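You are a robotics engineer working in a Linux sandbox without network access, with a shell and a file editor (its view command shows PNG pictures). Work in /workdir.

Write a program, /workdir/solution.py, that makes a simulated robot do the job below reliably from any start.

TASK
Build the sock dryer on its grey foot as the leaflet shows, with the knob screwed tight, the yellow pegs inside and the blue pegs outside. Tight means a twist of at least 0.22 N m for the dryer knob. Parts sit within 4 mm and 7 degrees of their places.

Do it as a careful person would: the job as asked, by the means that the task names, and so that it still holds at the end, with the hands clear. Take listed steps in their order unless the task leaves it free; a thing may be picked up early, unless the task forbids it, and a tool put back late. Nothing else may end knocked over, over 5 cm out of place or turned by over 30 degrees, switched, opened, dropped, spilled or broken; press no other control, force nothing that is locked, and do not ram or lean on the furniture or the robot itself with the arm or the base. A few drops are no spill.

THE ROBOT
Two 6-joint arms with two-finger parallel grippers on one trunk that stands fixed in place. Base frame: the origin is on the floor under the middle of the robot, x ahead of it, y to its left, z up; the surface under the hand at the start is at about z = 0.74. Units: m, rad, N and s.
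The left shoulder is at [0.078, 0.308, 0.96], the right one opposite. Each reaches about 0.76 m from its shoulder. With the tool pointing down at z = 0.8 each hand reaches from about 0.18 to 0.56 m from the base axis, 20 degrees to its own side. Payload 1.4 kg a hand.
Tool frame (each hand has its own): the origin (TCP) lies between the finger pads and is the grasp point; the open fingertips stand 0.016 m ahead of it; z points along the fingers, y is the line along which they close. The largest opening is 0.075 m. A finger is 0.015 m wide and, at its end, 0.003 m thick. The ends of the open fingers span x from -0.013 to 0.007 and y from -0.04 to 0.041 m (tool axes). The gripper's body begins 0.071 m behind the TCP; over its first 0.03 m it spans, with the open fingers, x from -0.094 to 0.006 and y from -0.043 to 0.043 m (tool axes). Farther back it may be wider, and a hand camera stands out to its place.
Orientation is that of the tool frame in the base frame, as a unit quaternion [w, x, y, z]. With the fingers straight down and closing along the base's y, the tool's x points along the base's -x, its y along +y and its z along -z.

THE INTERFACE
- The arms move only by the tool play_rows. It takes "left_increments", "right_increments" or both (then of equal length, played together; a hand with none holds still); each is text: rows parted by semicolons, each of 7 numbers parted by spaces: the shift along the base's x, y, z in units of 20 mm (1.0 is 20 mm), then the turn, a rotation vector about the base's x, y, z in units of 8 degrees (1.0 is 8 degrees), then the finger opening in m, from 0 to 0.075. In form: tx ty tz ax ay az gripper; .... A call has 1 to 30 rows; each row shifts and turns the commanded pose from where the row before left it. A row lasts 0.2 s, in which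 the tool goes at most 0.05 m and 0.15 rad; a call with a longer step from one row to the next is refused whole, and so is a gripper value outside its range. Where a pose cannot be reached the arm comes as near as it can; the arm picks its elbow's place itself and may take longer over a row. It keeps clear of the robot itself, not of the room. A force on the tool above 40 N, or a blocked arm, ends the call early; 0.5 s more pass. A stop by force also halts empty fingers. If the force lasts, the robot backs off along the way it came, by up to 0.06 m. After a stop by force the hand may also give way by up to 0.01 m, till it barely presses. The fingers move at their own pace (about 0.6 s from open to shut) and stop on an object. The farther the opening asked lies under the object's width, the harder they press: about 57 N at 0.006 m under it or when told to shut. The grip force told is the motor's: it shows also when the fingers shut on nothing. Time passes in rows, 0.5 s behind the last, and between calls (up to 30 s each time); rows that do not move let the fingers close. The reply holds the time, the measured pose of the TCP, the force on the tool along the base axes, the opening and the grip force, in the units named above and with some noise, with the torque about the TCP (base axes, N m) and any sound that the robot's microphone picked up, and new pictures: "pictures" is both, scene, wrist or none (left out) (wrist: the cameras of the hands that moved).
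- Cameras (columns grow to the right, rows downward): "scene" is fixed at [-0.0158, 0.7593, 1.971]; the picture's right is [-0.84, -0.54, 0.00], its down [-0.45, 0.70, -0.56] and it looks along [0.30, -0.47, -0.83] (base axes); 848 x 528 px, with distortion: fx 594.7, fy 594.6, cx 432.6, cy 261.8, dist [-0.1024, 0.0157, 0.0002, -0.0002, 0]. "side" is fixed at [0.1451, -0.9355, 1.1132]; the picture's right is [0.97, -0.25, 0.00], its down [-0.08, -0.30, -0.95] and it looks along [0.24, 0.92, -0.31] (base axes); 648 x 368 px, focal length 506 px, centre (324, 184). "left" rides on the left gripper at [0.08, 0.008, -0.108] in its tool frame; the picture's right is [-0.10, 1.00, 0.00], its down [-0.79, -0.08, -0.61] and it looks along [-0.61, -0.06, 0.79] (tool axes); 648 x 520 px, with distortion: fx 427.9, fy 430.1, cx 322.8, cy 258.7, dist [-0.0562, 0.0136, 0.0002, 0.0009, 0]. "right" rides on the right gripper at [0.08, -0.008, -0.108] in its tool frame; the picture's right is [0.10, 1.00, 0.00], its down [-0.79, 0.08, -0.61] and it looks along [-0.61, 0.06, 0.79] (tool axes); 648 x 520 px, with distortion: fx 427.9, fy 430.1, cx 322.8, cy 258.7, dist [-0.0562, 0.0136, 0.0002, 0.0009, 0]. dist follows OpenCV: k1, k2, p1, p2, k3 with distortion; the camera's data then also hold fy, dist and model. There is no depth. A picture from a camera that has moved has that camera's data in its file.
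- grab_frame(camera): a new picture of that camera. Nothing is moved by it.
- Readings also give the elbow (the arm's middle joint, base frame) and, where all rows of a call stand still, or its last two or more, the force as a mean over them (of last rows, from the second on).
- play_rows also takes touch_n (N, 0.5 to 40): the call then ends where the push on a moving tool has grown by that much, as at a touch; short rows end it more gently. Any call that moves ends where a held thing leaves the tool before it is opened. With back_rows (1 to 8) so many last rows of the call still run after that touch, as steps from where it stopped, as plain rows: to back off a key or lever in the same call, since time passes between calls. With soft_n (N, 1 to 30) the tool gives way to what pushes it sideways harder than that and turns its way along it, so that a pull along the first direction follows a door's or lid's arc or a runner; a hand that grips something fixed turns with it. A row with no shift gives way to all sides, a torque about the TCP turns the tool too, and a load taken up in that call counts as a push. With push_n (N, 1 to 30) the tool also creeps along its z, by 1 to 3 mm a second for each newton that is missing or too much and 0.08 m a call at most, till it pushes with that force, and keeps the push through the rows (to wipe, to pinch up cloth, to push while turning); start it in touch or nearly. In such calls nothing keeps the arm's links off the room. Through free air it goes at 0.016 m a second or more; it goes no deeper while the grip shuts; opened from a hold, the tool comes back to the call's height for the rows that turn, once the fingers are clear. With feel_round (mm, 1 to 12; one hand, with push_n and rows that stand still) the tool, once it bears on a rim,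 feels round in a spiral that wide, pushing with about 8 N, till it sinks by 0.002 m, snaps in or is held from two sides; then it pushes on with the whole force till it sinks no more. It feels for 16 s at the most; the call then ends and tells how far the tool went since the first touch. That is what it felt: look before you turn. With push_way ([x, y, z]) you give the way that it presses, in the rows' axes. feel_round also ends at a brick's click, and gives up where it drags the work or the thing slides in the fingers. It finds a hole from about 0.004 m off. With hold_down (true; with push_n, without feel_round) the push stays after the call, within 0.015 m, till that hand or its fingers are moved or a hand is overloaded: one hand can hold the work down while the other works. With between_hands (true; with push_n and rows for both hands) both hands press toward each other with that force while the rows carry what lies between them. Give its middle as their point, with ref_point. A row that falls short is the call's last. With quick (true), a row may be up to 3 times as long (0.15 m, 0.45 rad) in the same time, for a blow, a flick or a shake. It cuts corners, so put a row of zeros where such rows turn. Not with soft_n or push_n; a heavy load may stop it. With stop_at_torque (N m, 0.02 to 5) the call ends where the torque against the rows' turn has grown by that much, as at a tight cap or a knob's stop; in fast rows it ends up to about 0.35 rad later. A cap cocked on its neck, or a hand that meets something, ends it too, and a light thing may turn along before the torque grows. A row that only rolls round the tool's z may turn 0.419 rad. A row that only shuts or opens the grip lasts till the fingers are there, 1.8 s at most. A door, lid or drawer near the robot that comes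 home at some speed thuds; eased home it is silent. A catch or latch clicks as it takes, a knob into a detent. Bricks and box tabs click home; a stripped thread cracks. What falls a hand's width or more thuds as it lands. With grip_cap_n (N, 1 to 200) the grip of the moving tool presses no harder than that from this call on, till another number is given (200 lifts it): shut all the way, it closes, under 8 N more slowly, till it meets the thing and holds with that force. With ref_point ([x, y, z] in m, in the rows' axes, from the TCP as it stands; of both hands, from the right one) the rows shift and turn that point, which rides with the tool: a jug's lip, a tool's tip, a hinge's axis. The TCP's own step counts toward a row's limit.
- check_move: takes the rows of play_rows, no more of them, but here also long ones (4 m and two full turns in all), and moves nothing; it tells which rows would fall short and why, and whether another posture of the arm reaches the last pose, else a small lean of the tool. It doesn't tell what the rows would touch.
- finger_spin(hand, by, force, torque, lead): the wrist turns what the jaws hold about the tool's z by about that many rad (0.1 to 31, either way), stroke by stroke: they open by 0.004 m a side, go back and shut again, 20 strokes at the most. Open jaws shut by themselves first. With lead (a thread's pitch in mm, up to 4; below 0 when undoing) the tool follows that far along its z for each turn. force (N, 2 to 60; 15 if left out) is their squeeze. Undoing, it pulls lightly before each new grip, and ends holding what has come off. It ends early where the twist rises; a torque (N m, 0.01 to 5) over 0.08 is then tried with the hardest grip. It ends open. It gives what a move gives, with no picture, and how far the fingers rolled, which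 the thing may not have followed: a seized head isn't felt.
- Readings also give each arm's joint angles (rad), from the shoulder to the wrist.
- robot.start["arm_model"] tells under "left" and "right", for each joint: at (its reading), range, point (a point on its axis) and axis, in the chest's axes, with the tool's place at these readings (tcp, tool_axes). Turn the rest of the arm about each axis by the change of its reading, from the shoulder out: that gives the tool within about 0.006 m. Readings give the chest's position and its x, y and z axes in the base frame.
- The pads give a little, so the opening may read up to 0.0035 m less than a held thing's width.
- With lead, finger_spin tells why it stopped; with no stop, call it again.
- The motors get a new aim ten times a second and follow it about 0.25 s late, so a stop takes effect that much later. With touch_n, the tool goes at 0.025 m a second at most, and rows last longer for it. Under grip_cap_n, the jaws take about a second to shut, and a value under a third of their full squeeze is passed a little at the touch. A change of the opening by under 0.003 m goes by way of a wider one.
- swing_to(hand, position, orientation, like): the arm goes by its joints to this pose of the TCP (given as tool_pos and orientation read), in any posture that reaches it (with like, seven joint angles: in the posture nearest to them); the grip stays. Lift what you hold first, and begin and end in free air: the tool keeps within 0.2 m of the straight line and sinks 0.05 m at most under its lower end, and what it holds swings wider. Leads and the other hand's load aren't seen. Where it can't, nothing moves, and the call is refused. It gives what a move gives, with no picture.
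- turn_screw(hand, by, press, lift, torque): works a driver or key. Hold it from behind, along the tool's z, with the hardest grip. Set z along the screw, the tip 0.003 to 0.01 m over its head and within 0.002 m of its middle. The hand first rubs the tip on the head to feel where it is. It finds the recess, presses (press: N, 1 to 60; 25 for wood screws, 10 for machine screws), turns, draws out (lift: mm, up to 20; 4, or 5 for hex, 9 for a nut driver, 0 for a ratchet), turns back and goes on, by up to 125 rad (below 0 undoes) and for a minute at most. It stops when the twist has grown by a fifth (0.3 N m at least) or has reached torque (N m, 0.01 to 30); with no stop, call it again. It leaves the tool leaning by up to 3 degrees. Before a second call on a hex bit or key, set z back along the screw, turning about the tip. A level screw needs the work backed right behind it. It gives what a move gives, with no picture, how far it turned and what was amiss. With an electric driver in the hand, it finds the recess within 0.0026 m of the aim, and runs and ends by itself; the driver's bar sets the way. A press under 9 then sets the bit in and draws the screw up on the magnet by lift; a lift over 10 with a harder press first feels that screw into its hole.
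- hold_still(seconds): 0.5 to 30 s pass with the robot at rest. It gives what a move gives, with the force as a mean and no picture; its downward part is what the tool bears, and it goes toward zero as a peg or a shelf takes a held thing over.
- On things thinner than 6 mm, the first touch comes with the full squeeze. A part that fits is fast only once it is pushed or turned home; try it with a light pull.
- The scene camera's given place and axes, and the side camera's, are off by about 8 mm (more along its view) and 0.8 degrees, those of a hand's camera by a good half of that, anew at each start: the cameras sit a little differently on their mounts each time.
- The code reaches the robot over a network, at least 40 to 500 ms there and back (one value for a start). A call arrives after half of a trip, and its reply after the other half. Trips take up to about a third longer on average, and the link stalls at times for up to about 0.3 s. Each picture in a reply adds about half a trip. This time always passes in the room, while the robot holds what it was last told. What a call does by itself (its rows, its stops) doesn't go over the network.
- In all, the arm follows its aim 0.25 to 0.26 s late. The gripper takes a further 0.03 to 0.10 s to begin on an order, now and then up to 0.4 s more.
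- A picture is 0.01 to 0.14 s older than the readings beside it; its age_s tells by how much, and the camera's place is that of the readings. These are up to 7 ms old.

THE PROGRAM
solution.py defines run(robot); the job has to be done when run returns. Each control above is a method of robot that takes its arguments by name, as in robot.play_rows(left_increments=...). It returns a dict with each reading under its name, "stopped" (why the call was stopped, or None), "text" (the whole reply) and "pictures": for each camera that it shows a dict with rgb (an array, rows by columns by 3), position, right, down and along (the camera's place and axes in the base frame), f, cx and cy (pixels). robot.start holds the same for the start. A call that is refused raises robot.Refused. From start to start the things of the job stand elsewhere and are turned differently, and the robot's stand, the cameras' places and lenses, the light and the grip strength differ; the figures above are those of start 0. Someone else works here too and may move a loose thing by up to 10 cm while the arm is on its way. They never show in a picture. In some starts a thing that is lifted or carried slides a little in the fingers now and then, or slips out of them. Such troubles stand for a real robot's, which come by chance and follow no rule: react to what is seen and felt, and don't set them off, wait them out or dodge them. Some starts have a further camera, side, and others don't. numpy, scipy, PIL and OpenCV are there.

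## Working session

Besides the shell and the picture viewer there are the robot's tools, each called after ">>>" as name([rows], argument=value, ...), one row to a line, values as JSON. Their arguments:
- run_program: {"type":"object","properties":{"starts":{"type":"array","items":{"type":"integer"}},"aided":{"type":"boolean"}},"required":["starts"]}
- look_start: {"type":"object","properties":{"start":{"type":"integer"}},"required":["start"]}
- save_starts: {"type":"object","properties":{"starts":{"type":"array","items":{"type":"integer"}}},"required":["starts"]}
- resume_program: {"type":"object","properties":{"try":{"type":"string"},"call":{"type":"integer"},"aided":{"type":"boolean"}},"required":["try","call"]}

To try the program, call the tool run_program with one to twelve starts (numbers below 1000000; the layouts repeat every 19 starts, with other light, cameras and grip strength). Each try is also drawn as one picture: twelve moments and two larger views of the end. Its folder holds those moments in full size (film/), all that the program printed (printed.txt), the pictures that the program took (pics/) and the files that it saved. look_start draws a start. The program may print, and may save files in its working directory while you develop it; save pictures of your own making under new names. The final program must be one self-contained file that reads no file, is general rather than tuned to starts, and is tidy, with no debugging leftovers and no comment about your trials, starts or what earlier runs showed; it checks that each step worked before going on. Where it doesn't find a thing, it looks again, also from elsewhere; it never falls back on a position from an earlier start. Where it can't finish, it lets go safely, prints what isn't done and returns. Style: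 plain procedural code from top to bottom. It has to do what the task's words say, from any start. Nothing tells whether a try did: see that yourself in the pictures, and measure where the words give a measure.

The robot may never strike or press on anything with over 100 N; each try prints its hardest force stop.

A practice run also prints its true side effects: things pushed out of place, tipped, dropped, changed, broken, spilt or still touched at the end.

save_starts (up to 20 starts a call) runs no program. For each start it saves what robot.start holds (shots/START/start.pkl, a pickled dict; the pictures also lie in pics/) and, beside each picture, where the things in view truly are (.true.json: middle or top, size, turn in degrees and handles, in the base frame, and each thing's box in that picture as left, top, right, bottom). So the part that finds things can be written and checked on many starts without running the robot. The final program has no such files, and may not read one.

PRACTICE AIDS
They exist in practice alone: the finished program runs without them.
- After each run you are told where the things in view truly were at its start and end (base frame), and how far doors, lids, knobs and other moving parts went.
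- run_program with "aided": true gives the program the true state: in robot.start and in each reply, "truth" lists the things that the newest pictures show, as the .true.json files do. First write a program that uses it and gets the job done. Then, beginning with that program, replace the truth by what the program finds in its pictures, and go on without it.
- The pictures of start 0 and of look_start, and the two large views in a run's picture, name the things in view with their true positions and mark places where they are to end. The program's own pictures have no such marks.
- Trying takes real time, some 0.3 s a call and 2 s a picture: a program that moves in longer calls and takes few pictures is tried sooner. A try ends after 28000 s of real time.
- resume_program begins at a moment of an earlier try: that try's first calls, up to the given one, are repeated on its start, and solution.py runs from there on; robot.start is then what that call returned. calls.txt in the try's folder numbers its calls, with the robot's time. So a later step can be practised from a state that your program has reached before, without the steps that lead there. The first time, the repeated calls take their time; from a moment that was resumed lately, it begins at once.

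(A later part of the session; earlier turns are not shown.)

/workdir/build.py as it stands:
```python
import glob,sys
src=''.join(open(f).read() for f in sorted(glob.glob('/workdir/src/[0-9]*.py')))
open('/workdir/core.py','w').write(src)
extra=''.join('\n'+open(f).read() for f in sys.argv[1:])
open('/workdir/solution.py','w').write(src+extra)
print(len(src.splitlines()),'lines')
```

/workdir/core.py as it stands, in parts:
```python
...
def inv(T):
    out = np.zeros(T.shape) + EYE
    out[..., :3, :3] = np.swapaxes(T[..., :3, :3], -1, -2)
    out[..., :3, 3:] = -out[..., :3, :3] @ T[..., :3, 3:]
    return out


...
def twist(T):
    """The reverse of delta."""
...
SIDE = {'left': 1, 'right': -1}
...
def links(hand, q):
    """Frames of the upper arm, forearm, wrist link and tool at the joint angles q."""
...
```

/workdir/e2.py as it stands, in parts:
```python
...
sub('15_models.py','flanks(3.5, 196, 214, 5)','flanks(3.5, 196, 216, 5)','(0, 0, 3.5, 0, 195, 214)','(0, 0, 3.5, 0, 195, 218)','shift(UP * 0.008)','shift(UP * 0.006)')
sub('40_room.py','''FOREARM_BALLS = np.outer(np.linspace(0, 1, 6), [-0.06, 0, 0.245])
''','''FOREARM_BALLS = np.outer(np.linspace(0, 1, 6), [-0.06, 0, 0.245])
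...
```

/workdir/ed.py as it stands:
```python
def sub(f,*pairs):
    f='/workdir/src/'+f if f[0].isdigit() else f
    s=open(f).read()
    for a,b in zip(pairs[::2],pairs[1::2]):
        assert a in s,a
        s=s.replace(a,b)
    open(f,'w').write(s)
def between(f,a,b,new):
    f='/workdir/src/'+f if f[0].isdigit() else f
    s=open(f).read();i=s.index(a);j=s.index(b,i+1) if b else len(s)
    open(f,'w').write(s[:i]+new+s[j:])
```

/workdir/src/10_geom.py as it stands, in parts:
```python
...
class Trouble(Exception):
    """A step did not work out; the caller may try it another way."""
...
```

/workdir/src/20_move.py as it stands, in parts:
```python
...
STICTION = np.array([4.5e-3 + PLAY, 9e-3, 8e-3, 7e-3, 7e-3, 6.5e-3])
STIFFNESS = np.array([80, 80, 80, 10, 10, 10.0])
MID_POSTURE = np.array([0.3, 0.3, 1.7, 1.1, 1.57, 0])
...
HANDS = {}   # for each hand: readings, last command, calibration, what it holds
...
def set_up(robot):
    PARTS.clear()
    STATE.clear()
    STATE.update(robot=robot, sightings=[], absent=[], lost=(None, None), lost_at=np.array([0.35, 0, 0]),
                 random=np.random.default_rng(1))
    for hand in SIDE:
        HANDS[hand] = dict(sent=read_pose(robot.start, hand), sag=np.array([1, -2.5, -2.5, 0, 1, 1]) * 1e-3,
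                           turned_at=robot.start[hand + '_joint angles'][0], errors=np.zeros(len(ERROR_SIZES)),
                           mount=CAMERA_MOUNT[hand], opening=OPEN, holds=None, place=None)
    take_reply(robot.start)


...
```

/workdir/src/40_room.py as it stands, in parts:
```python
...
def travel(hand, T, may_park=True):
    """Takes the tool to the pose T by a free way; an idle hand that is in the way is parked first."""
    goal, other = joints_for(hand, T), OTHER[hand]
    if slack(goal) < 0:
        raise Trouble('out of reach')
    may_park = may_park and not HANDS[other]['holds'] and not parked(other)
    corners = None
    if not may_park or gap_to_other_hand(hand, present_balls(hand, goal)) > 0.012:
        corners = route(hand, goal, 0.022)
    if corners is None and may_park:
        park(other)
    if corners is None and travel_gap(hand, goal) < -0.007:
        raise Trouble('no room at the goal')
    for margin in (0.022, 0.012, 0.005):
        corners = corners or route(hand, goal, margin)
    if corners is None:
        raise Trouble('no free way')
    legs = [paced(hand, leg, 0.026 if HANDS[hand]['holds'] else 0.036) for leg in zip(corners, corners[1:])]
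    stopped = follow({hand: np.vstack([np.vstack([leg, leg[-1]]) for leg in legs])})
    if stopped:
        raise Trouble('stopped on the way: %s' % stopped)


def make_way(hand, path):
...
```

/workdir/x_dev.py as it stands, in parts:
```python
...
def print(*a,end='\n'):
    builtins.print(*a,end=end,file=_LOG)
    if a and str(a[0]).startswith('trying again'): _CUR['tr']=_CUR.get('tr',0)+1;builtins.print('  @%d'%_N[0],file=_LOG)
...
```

```bash
cd /workdir && sed -n 135,208p src/20_move.py; cat > t114.py <<'E'
import pickle,glob,numpy as np,sys
from core import *
np.set_printoptions(precision=1,suppress=True,linewidth=200)
for run,lo,hi in (('027_start122',51,135),('028_start122',0,290)):
    for f in sorted(glob.glob(f'runs/{run}/f[0-9]*.pkl')):
        n=int(f[-8:-4])
        if lo<=n<=hi:
            H=pickle.load(open(f,'rb'))['snap'][0]['left']
            print(run,n,H['holds'],'sag',H['sag']*1e3,'q',H['q'].round(2).tolist())
E
python t114.py; grep -h "peck post" runs/027*/log.txt | cut -c1-70 | head -20
```

```text
        swing = np.r_[HANDS[hand]['q'][0], np.array(path)[:, 0]]
        moving = np.nonzero(np.abs(np.diff(swing)) > 1e-6)[0]
        reversals = np.nonzero(np.diff(np.sign(np.diff(swing)[moving])))[0]
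        HANDS[hand]['turned_at'] = swing[moving[reversals[-1] + 1] if len(reversals) else 0]
    stopped = send({h: plan[0] for h, plan in plans.items()}, **options)
    if free and not stopped:
        for hand, (_, lead) in plans.items():
            miss = np.clip(paths[hand][-1] - HANDS[hand]['q'], -0.015, 0.015)
            HANDS[hand]['sag'] = np.clip(HANDS[hand]['sag'] + 0.5 * miss * (np.abs(lead) > 0.9), -0.035, 0.035)
    return stopped


def paced(hand, corners, step=0.035):
    """A joint path through the corners, in rows that start and end gently."""
    corners = np.array(corners)
    fine = np.vstack([np.linspace(a, b, 8, endpoint=False) for a, b in zip(corners, corners[1:])] + [corners[-1]])
    moves = rows_between(links(hand, fine)[3], np.zeros(len(fine) - 1))
    cost = np.max([norm(moves[:, :3]) * 0.02 / step, norm(moves[:, 3:6]) * 1.15,
                   np.abs(np.diff(fine, axis=0)).max(1) / 0.16], 0)
    clock = np.r_[0, np.cumsum(cost + 1e-9)]
    rows = int(clock[-1]) + 3
    speed = np.minimum(np.minimum(np.arange(rows) + 1, 0.6 * (rows - np.arange(rows))), 2.0)
    times = np.cumsum(speed) / speed.sum() * clock[-1]
    return np.array([np.interp(times, clock, fine[:, j]) for j in range(6)]).T


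def straight(hand, goal, start=None, step=0.01):
    """Joint angles along the straight line to the goal."""
    start = tool(hand) if start is None else start
    way = twist(inv(start) @ goal)
    count = int(max(norm(way[:3]) / step, norm(way[3:]) / 0.08)) + 1
    return joints_for(hand, np.array([start @ delta(way * s) for s in np.linspace(0, 1, count + 1)]))


def slide_to(hand, goal, step=0.012, free=True):
    """Moves the tool along a straight line."""
    path = straight(hand, goal)
    if slack(path[1:]).min() < -0.02:
        raise Trouble('out of reach')
    make_way(hand, path)
    return follow({hand: paced(hand, path, step)}, free)


def settle(hand, goal, within=0.7 * MM, tip=(0, 0, 0), tries=4):
    """Nudges the tool till the point tip (tool frame) is where the goal puts it."""
    for _ in range(tries):
        now = tool(hand)
        if norm(carry(now, tip) - carry(goal, tip)) < within and norm(twist(inv(now) @ goal)[3:]) < 0.6 * DEG:
            return
        path = straight(hand, goal, step=0.004)[1:]
        if slack(path).min() < -0.02:
            raise Trouble('out of reach')
        if follow({hand: [*path, path[-1]]}):
            return


def lead_for(hand, force, point):
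    """How far the aims must lead the soft joints for the tool to push at that point with this force."""
    T = tool_at(hand, HANDS[hand]['q'] + np.vstack([np.zeros(6), np.eye(6) * 1e-5]))
    moves = carry(T[1:] @ inv(T[0]), point) - point
    return moves @ force / 1e-5 / STIFFNESS


def relax(hand, opening=None):
    """Takes the arm's push off whatever it touches; then sets the fingers, if an opening is given."""
    rest = commands(hand, [HANDS[hand]['q']], True)[0]
    send({hand: rest})
    if opening is not None:
        fingers(hand, opening)


def fingers(hand, opening, **options):
    HANDS[hand]['opening'] = float(np.clip(opening, 0, OPEN))
    send({hand: [HANDS[hand]['sent']]}, **options)
027_start122 51 None sag [ 0.4  3.1 -4.7  5.1 -0.9 -0.9] q [0.58, 0.83, 1.27, 0.72, 1.54, -0.11]
027_start122 79 None sag [-0.4 -2.8  2.4  0.3 -6.  -0.7] q [0.89, 0.34, 2.11, 0.38, 1.63, 0.16]
027_start122 82 None sag [-2.1 -4.3  4.7 -0.  -3.  -1.7] q [0.38, 0.29, 2.25, 0.63, 1.58, -1.13]
027_start122 91 dish sag [-2.4 -3.8  2.4  1.  -0.7 -1.9] q [0.38, 0.31, 2.26, 0.61, 1.59, -1.13]
027_start122 93 dish sag [-0.9 -2.6 -2.7  5.1  2.2  0.2] q [0.95, 0.62, 1.64, 0.9, 1.59, -0.55]
027_start122 110 dish sag [  1.7   6.4   8.  -11.6   0.5   5.2] q [0.95, 0.67, 1.7, 0.79, 1.6, -0.55]
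027_start122 113 dish sag [  1.7   6.4   8.  -11.6   0.5   5.2] q [1.01, 0.94, 1.3, 1.23, 1.75, -0.47]
027_start122 124 None sag [-0.6 -4.2  3.2  2.1  4.6  1.6] q [0.68, 0.72, 1.89, 0.96, 2.03, -0.75]
027_start122 128 None sag [-3.8 -2.   0.6  4.2 -0.3 -3.3] q [0.38, 0.29, 2.25, 0.63, 1.59, -1.13]
027_start122 133 dish sag [-3.5 -0.7  0.2  2.3 -0.5 -1.3] q [0.38, 0.31, 2.27, 0.59, 1.59, -1.13]
027_start122 135 dish sag [-1.8 -3.2 -0.3  4.2  1.4  1.8] q [0.95, 0.62, 1.64, 0.9, 1.59, -0.55]
028_start122 83 None sag [ 5.5 -3.8 -4.3  0.9 -5.3  5.8] q [0.36, 0.29, 2.26, 0.63, 1.59, -1.15]
028_start122 90 dish sag [ 6.7 -9.9 -7.3 -4.7 -1.   8.4] q [0.38, 0.31, 2.27, 0.6, 1.59, -1.14]
028_start122 92 dish sag [  6.   -2.4 -14.8   2.4   6.5   6.7] q [0.95, 0.6, 1.66, 0.89, 1.57, -0.55]
028_start122 108 dish sag [  6.8   9.9 -14.9 -14.   14.    3.7] q [0.95, 0.66, 1.71, 0.79, 1.6, -0.55]
028_start122 111 dish sag [  6.8   9.9 -14.9 -14.   14.    3.7] q [1.02, 0.93, 1.31, 1.23, 1.75, -0.48]
028_start122 121 None sag [  6.1 -12.  -16.1  10.3  13.2   0.5] q [0.69, 0.71, 1.9, 0.96, 2.04, -0.76]
028_start122 124 None sag [  5.2  -4.5 -23.6  17.8   6.    2.4] q [0.54, 0.54, 1.85, 0.84, 1.26, 1.7]
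028_start122 126 None sag [  8.1   3.  -31.1  25.3   4.    2.8] q [0.45, 0.34, 2.04, 0.8, 1.16, 1.76]
028_start122 128 None sag [  5.9  10.5 -35.   32.8   5.2   1.9] q [0.71, 0.21, 1.89, 0.92, 1.29, 1.66]
028_start122 131 None sag [  3.5  10.2 -32.7  25.3  12.5   1.9] q [1.08, 0.84, 1.26, 1.08, 1.58, -0.39]
028_start122 150 None sag [  0.9   2.5 -29.7   8.1  14.8   3.5] q [0.94, 0.64, 1.62, 0.91, 1.59, -0.57]
028_start122 153 None sag [  5.6  -5.  -22.2   0.7   8.7   7.3] q [0.37, 0.3, 2.23, 0.65, 1.61, -1.14]
028_start122 161 dish sag [  7.1 -12.6 -12.8   1.9   2.4   7. ] q [0.37, 0.31, 2.26, 0.6, 1.59, -1.16]
028_start122 163 dish sag [  4.2  -8.1 -18.5   4.2   9.5   5. ] q [0.96, 0.61, 1.64, 0.91, 1.58, -0.55]
028_start122 170 dish sag [  4.5  -3.4 -24.7   6.7  17.1   4.1] q [0.96, 0.71, 1.68, 0.77, 1.59, -0.56]
028_start122 174 None sag [  4.5  -4.3 -26.1   8.4  17.1   4.1] q [0.96, 0.65, 1.64, 0.87, 1.59, -0.56]
028_start122 177 None sag [ 10.3   3.2 -33.6  15.9  23.5  10.1] q [0.24, 0.44, 1.37, 0.92, 1.64, 0.16]
028_start122 187 post sag [ 18.5  20.1 -35.   26.   28.6  13.3] q [0.25, 0.56, 1.2, 1.04, 1.66, 0.17]
028_start122 189 post sag [ 12.4  24.3 -35.   33.5  26.7  14.7] q [0.97, 0.23, 1.6, 1.09, 1.95, 0.96]
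028_start122 192 post sag [ 12.4  24.3 -35.   33.5  26.7  14.7] q [0.97, 0.23, 1.6, 1.09, 1.95, 0.96]
028_start122 194 post sag [  7.4  27.  -35.   34.6  22.9  12.9] q [0.98, 0.21, 1.67, 1.05, 1.97, 0.98]
028_start122 196 post sag [  7.4  27.  -35.   34.6  22.9  12.9] q [0.98, 0.21, 1.67, 1.05, 1.96, 0.98]
028_start122 207 post sag [ 12.4  31.8 -35.   35.   25.2  15. ] q [0.97, 0.21, 1.67, 1.04, 1.96, 0.98]
028_start122 209 post sag [ 12.4  31.8 -35.   35.   25.2  15. ] q [0.97, 0.21, 1.67, 1.04, 1.96, 0.98]
028_start122 229 post sag [  8.9  31.8 -35.   35.   23.5  15.5] q [0.98, 0.18, 1.71, 1.01, 1.97, 0.98]
028_start122 231 post sag [  8.9  31.8 -35.   35.   23.5  15.5] q [0.98, 0.18, 1.71, 1.01, 1.97, 0.98]
028_start122 242 post sag [ 12.   31.8 -35.   35.   26.7  16.5] q [0.97, 0.18, 1.71, 1.01, 1.97, 0.98]
028_start122 244 post sag [ 12.   31.8 -35.   35.   26.7  16.5] q [0.97, 0.18, 1.71, 1.01, 1.97, 0.98]
028_start122 263 post sag [ 11.7  31.8 -35.   35.   24.5  13.4] q [0.98, 0.18, 1.7, 1.01, 1.97, 0.99]
028_start122 265 post sag [ 11.7  31.8 -35.   35.   24.5  13.4] q [0.98, 0.17, 1.7, 1.01, 1.97, 0.99]
028_start122 276 post sag [ 12.4  24.3 -35.   33.5  26.7  14.7] q [0.98, 0.17, 1.71, 1.02, 1.98, 0.99]
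028_start122 277 post sag [ 12.4  24.3 -35.   33.5  26.7  14.7] q [0.98, 0.17, 1.71, 1.02, 1.98, 0.99]
028_start122 279 post sag [ 11.7  31.8 -35.   35.   24.3  14.6] q [0.98, 0.19, 1.66, 1.06, 1.99, 1.0]
028_start122 281 post sag [ 11.7  31.8 -35.   35.   24.3  14.6] q [0.98, 0.18, 1.66, 1.06, 1.99, 1.0]
028_start122 283 post sag [  6.9  35.  -35.   35.   22.1  14.9] q [1.0, 0.19, 1.71, 1.02, 1.99, 1.0]
028_start122 284 post sag [  6.9  35.  -35.   35.   22.1  14.9] q [1.0, 0.19, 1.71, 1.02, 1.99, 1.0]
  peck post l [ 0.8  0.1 38.6]    [ 0.3 -2.1 28.2] [-1. -0.  0.]
  peck post l [ 1.3 -0.  39.3]    [ 3.4 -2.5 34.2] [ 1. -1.  6.]
  peck post l [ 0.4  0.1 38.2]    [ 0.5 -1.8 34.4] [2. 0. 8.]
  peck post l [-0.5 -0.1 38.8]    [-0.8 -1.3 33.2] [-0. -2.  2.]
  peck post l [-0.6  1.  38.3]    [-0.3  0.2 33.6] [ 2. -2.  6.]
  peck post l [ 0.9 -1.8 39.4]    [-1.1 -1.5 33.9] [ 1. -0.  6.]
  peck post l [ 0.4  1.6 39.7]    [ 0.9 -1.  34.4] [ 1. -1.  8.]
  peck post l [-1.   0.8 39.1]    [-0.4  1.6 26.3] [ 1. -1.  1.]
  peck post l [-0.4 -0.4 38.9]    [ 0.3 -1.3 34.9] [ 0. -2.  6.]
  peck post l [ 0.5  0.2 39.1]    [-0.5 -0.8 26.2] [ 1. -1.  1.]
  peck post r [-1.2 -1.5 37.7]    [-0.3  0.9 28.3] [1. 2. 0.]
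  peck post l [ 0.4  0.6 38.5]    [ 0.1  0.4 27.5] [ 1. -1.  0.]
  peck post r [-0.5  0.4 38.8]    [-0.5  0.7 35. ] [2. 2. 7.]
```

```bash
cd /workdir && cat > t115.py <<'E'
import pickle,glob,numpy as np,sys,re
from core import *
np.set_printoptions(precision=0,suppress=True,linewidth=200)
for d in sorted(glob.glob('runs/02[457]_*')):
    S={h:[] for h in SIDE};N=[]
    for f in sorted(glob.glob(f'{d}/f[0-9]*.pkl'))[::2]:
        try: H=pickle.load(open(f,'rb'))['snap'][0]
        except Exception as e: continue
        N.append(int(f[-8:-4]))
        for h in SIDE: S[h].append(np.abs(H[h]['sag']).max()*1e3)
    if N:
        ev=re.findall(r'\[(\d+) (stopped: .{12}|[a-z].{30})',open(d+'/log.txt').read())
        print(d[5:],*[f"{h[0]} med {np.median(S[h]):.0f} p90 {np.percentile(S[h],90):.0f} max {max(S[h]):.0f}@{N[np.argmax(S[h])]}" for h in SIDE],[(a,b[:22]) for a,b in ev][:3])
E
python t115.py
```

```text
024_start100 l med 7 p90 10 max 13@632 r med 6 p90 11 max 13@624 [('454', 'stopped: stopped in r')]
024_start101 l med 5 p90 9 max 12@152 r med 6 p90 9 max 16@739 [('448', 'stopped: stopped in r')]
024_start102 l med 4 p90 6 max 9@321 r med 6 p90 19 max 32@612 [('435', 'stopped: stopped in r')]
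024_start103 l med 6 p90 17 max 34@180 r med 5 p90 6 max 8@9 []
024_start104 l med 8 p90 11 max 23@436 r med 6 p90 12 max 15@545 [('428', 'stopped: stopped in r')]
024_start105 l med 7 p90 8 max 12@144 r med 5 p90 11 max 20@711 [('593', 'stopped: stopped in r')]
024_start94 l med 6 p90 8 max 12@313 r med 6 p90 15 max 25@775 [('133', 'stopped: stopped in r'), ('523', 'stopped: stopped in r')]
024_start95 l med 5 p90 6 max 9@87 r med 5 p90 10 max 12@555 [('463', 'stopped: stopped in r')]
024_start96 l med 8 p90 14 max 16@215 r med 6 p90 18 max 28@603 [('28', 'stopped: stopped in r'), ('462', 'stopped: stopped in r')]
024_start97 l med 7 p90 8 max 15@326 r med 7 p90 9 max 18@706 [('431', 'stopped: stopped in r')]
024_start98 l med 5 p90 12 max 17@308 r med 5 p90 8 max 10@456 [('426', 'stopped: stopped in r')]
024_start99 l med 8 p90 10 max 16@116 r med 7 p90 12 max 19@713 [('495', 'stopped: stopped in r')]
025_start106 l med 12 p90 15 max 17@315 r med 6 p90 14 max 17@748 [('519', 'stopped: stopped in r')]
025_start107 l med 12 p90 20 max 31@136 r med 19 p90 35 max 35@334 [('45', 'stopped: stopped in r'), ('195', 'stopped: stopped in r'), ('470', 'stopped: stopped in r')]
025_start108 l med 5 p90 7 max 13@98 r med 6 p90 13 max 21@687 [('472', 'stopped: stopped in r')]
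025_start109 l med 3 p90 5 max 9@252 r med 6 p90 12 max 17@659 [('456', 'stopped: stopped in r')]
025_start110 l med 5 p90 11 max 16@378 r med 8 p90 13 max 15@706 [('495', 'stopped: stopped in r')]
025_start111 l med 4 p90 9 max 12@427 r med 8 p90 17 max 24@739 [('533', 'stopped: stopped in r')]
025_start112 l med 7 p90 10 max 11@152 r med 5 p90 23 max 33@643 [('432', 'stopped: stopped in r')]
025_start113 l med 5 p90 8 max 9@145 r med 6 p90 11 max 27@399 [('485', 'stopped: stopped in r')]
025_start114 l med 5 p90 6 max 10@133 r med 7 p90 15 max 24@622 [('405', 'stopped: stopped in r')]
025_start115 l med 8 p90 19 max 35@168 r med 5 p90 9 max 14@26 []
025_start116 l med 13 p90 20 max 28@453 r med 6 p90 11 max 20@666 [('28', 'stopped: stopped in r'), ('444', 'stopped: stopped in r')]
025_start117 l med 9 p90 9 max 15@307 r med 5 p90 8 max 14@607 [('422', 'stopped: stopped in r')]
027_start118 l med 5 p90 7 max 9@128 r med 4 p90 6 max 8@187 []
027_start119 l med 10 p90 16 max 21@557 r med 9 p90 18 max 27@837 []
027_start120 l med 8 p90 15 max 16@757 r med 8 p90 12 max 32@922 [('569', 'stopped: stopped in r')]
027_start121 l med 10 p90 20 max 34@208 r med 13 p90 22 max 32@758 [('43', 'stopped: stopped in r'), ('64', 'stopped: stopped in r'), ('84', 'stopped: stopped in r')]
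027_start122 l med 9 p90 19 max 31@191 r med 3 p90 3 max 7@15 []
027_start123 l med 6 p90 9 max 13@538 r med 6 p90 10 max 13@556 [('529', 'stopped: stopped in r')]
027_start124 l med 6 p90 11 max 14@269 r med 5 p90 8 max 11@372 [('458', 'stopped: stopped in r')]
027_start125 l med 6 p90 9 max 27@872 r med 6 p90 11 max 15@405 [('385', 'row 1 (row 1: the arm '), ('418', 'stopped: stopped in r'), ('577', 'stopped: stopped in r')]
027_start126 l med 5 p90 9 max 11@221 r med 6 p90 11 max 23@713 [('471', 'stopped: stopped in r')]
027_start127 l med 10 p90 11 max 17@94 r med 9 p90 14 max 17@567 []
027_start128 l med 5 p90 17 max 19@432 r med 10 p90 18 max 23@765 [('242', 'stopped: stopped in r'), ('536', 'stopped: stopped in r')]
027_start129 l med 6 p90 10 max 12@131 r med 6 p90 13 max 13@380 []
```

```bash
cd /workdir && cat > t116.py <<'E'
import pickle,glob,numpy as np,sys,re
from core import *
np.set_printoptions(precision=1,suppress=True,linewidth=200)
U=np.array([1, -2.5, -2.5, 0, 1, 1]) * 1e-3
def offs(run,h,lo,hi):
    O=[]
    for f in sorted(glob.glob(f'runs/{run}/f[0-9]*.pkl')):
        n=int(f[-8:-4])
        if lo<=n<=hi:
            H=pickle.load(open(f,'rb'))['snap'][0][h]
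            a,b=links(h,np.array([H['q']+U,H['q']+H['sag']]))[3]
            O.append(np.r_[(b-a)[:3,3]*1e3,twist(inv(a)@b)[3:]*1e3])
    O=np.array(O);print(run,h,lo,hi,len(O),'mean',O.mean(0),'sd',O.std(0))
offs('025_start107','right',0,44);offs('025_start107','right',60,190);offs('025_start107','right',220,440);offs('025_start107','right',500,900)
for r,n in (('024_start102',435),('025_start112',432),('024_start96',462),('024_start94',523),('025_start111',533),('025_start114',405),('024_start100',454)):
    offs(r,'right',150,n-60);offs(r,'right',n+30,999)
offs('028_start122','left',120,300)
E
python t116.py; grep -h -o "stopped: stopped in[^]]*" runs/025_start107/log.txt runs/024_start102/log.txt | cut -c1-250
```

```text
025_start107 right 0 44 16 mean [-0.4 -0.3 -0.9 -0.2  2.  -0.8] sd [0.4 0.2 0.4 2.8 1.5 1.4]
025_start107 right 60 190 27 mean [-0.4 -1.1  0.9 -3.8 -5.1 -5.4] sd [0.8 0.5 1.5 3.3 5.2 2.1]
025_start107 right 220 440 38 mean [  1.3   1.9   2.6 -11.6   1.   -1. ] sd [0.9 1.1 2.1 3.2 5.7 1.3]
025_start107 right 500 900 45 mean [  0.3   2.    0.5 -16.2   2.1   1.1] sd [1.6 1.1 3.  7.8 9.6 5.7]
024_start102 right 150 375 43 mean [ 0.5 -0.2 -0.3 -0.8 -1.5 -1.6] sd [0.5 0.7 1.2 3.  2.4 2.6]
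024_start102 right 465 999 47 mean [ 1.4  0.8 -0.5 -5.1  2.  -2.6] sd [0.5 0.6 1.4 3.1 4.1 2.4]
025_start112 right 150 372 46 mean [ 0.2 -0.2 -0.5 -1.7  1.8 -0.3] sd [0.6 0.4 0.7 2.2 2.8 1.8]
025_start112 right 462 999 45 mean [ 0.3 -0.1  0.3 -6.   8.5 -1.4] sd [0.9 0.6 1.4 2.9 3.7 2.3]
024_start96 right 150 402 50 mean [-0.6 -0.3 -0.1 -0.4  3.4 -2.3] sd [0.5 0.4 0.7 1.4 2.  1.8]
024_start96 right 492 999 46 mean [-0.1 -0.2 -0.8  4.4 11.   2.7] sd [0.7 0.6 1.4 3.9 3.5 3.4]
024_start94 right 150 463 64 mean [-0.3  0.3 -0.6 -0.4 -0.1 -0.3] sd [0.7 0.4 0.8 2.2 2.5 1.7]
024_start94 right 553 999 47 mean [-1.6  0.9 -0.8  3.5 -2.1  0.6] sd [0.8 0.8 1.7 3.9 4.6 3.3]
025_start111 right 150 473 59 mean [ 0.5  1.1 -0.8 -0.8 -0.4 -0.8] sd [0.7 0.7 0.8 2.7 2.6 1.6]
025_start111 right 563 999 45 mean [ 1.2  1.   0.3 -2.6  0.5 -7.8] sd [0.9 0.8 1.4 3.6 2.8 2.8]
025_start114 right 150 345 41 mean [ 0.6 -1.  -1.5  0.5 -1.4  1.6] sd [0.8 0.7 1.5 2.6 2.8 2.3]
025_start114 right 435 999 45 mean [-0.6 -0.8 -1.4 -1.  -4.1 -7.5] sd [0.6 0.6 1.3 1.8 3.7 1.8]
024_start100 right 150 394 54 mean [-0.3  0.1 -0.8 -0.1 -0.8  0.2] sd [0.6 0.4 0.7 2.3 2.2 1.2]
024_start100 right 484 999 46 mean [-0.4 -0.3  0.3  3.1 -4.1 -0.9] sd [0.6 0.4 1.  2.7 2.9 2.3]
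028_start122 left 120 300 33 mean [  1.7  -1.5   0.3 -27.6  -2.7   5.6] sd [ 1.9  1.5  3.4 11.2  4.8  4.6]
stopped: stopped in row 4 (left hand): the arm was blocked; the commanded pose is now the measured one
stopped: stopped in row 10 (right hand): the held thing left the tool; the commanded pose is now the measured one
stopped: stopped in row 3 (left hand): the torque grew by the amount asked; the commanded pose is now the measured one
stopped: stopped in row 3 (left hand): the torque grew by the amount asked; the commanded pose is now the measured one
```

```bash
cd /workdir && python - <<'E'
from ed import *
sub('20_move.py','''STIFFNESS = np''','''USUAL_SAG = np.array([1, -2.5, -2.5, 0, 1, 1]) * 1e-3
STIFFNESS = np''',"sag=np.array([1, -2.5, -2.5, 0, 1, 1]) * 1e-3,","sag=USUAL_SAG, was_stopped=False,",
'''            if stopped:
                H['sent'] =''','''            if stopped:
                H['was_stopped'] = True
                H['sent'] =''','''def paced(hand''','''def revise_command(hand):
    """After a stop the commanded pose is known only roughly; part of any unusual sag is put down to that."""
    H = HANDS[hand]
    sag = H['sag'] + 0.4 * H['was_stopped'] * (USUAL_SAG - H['sag'])
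    before, after = links(hand, H['q'] + [H['sag'], sag])[3]
    H.update(sent=H['sent'] @ inv(before) @ after, sag=sag)


def paced(hand''')
sub('40_room.py','''        raise Trouble('stopped on the way: %s' % stopped)
''','''        raise Trouble('stopped on the way: %s' % stopped)
    revise_command(hand)
''')
E
grep -n "^def inv" -A8 src/10_geom.py; grep -n "'sag'\] [+-]=" src/*.py; python build.py x_dev.py; (timeout 500 python t21.py 5 8 & timeout 500 python t21.py 11 14; wait) | cut -c1-200; python final.py; rm -rf src_029; cp -r src src_029
```

```text
59:def inv(T):
60-    out = np.zeros(T.shape) + EYE
61-    out[..., :3, :3] = np.swapaxes(T[..., :3, :3], -1, -2)
62-    out[..., :3, 3:] = -out[..., :3, :3] @ T[..., :3, 3:]
63-    return out
64-
65-
66-def carry(T, points):
67-    """Points given in the frame T, in T's parent frame."""
3053 lines
5 ok calls 333 rows 2372 pics 114 cpu 23 [290.  30.] aside arm1 R0.6|aside knob R0.6|dish L0.3||post L0.5||hub L0.5||arm2 L0.4||arm3 R0.8||arm0 L1.3||arm1 R1.1||knob R0.9||yellow6 R1.0||yellow0 R1.1||
11 ok calls 336 rows 2341 pics 116 cpu 26 [290.  20.] aside hub L0.5|aside knob R0.5|dish L0.3||post L0.2||hub L0.5||arm1 R0.4||arm2 R1.1||arm3 R1.4||aside arm0 R6.1|arm0 R1.4||knob R0.9||yellow0 R1.0
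8 ok calls 346 rows 2401 pics 117 cpu 19 [290.  20.] aside arm0 R0.5|aside arm3 R0.6|aside knob L0.5|dish L0.3||post L0.3||hub L0.5||arm1 R0.5||arm2 R0.8||arm0 R1.7||arm3 R1.5||knob L0.9||yellow0 R1.0
14 ok calls 333 rows 2340 pics 116 cpu 29 [290.  20.] aside arm0 R0.6|dish L0.3||post L0.2||hub L0.5||arm0 R1.3||arm2 R1.5||arm3 R1.4||aside arm1 R5.4|arm1 R1.4||knob L0.9||yellow0 R1.0||yellow1 R1.1|
3029 lines; {120: 0, 130: 0, 140: 0, 150: 0}
```

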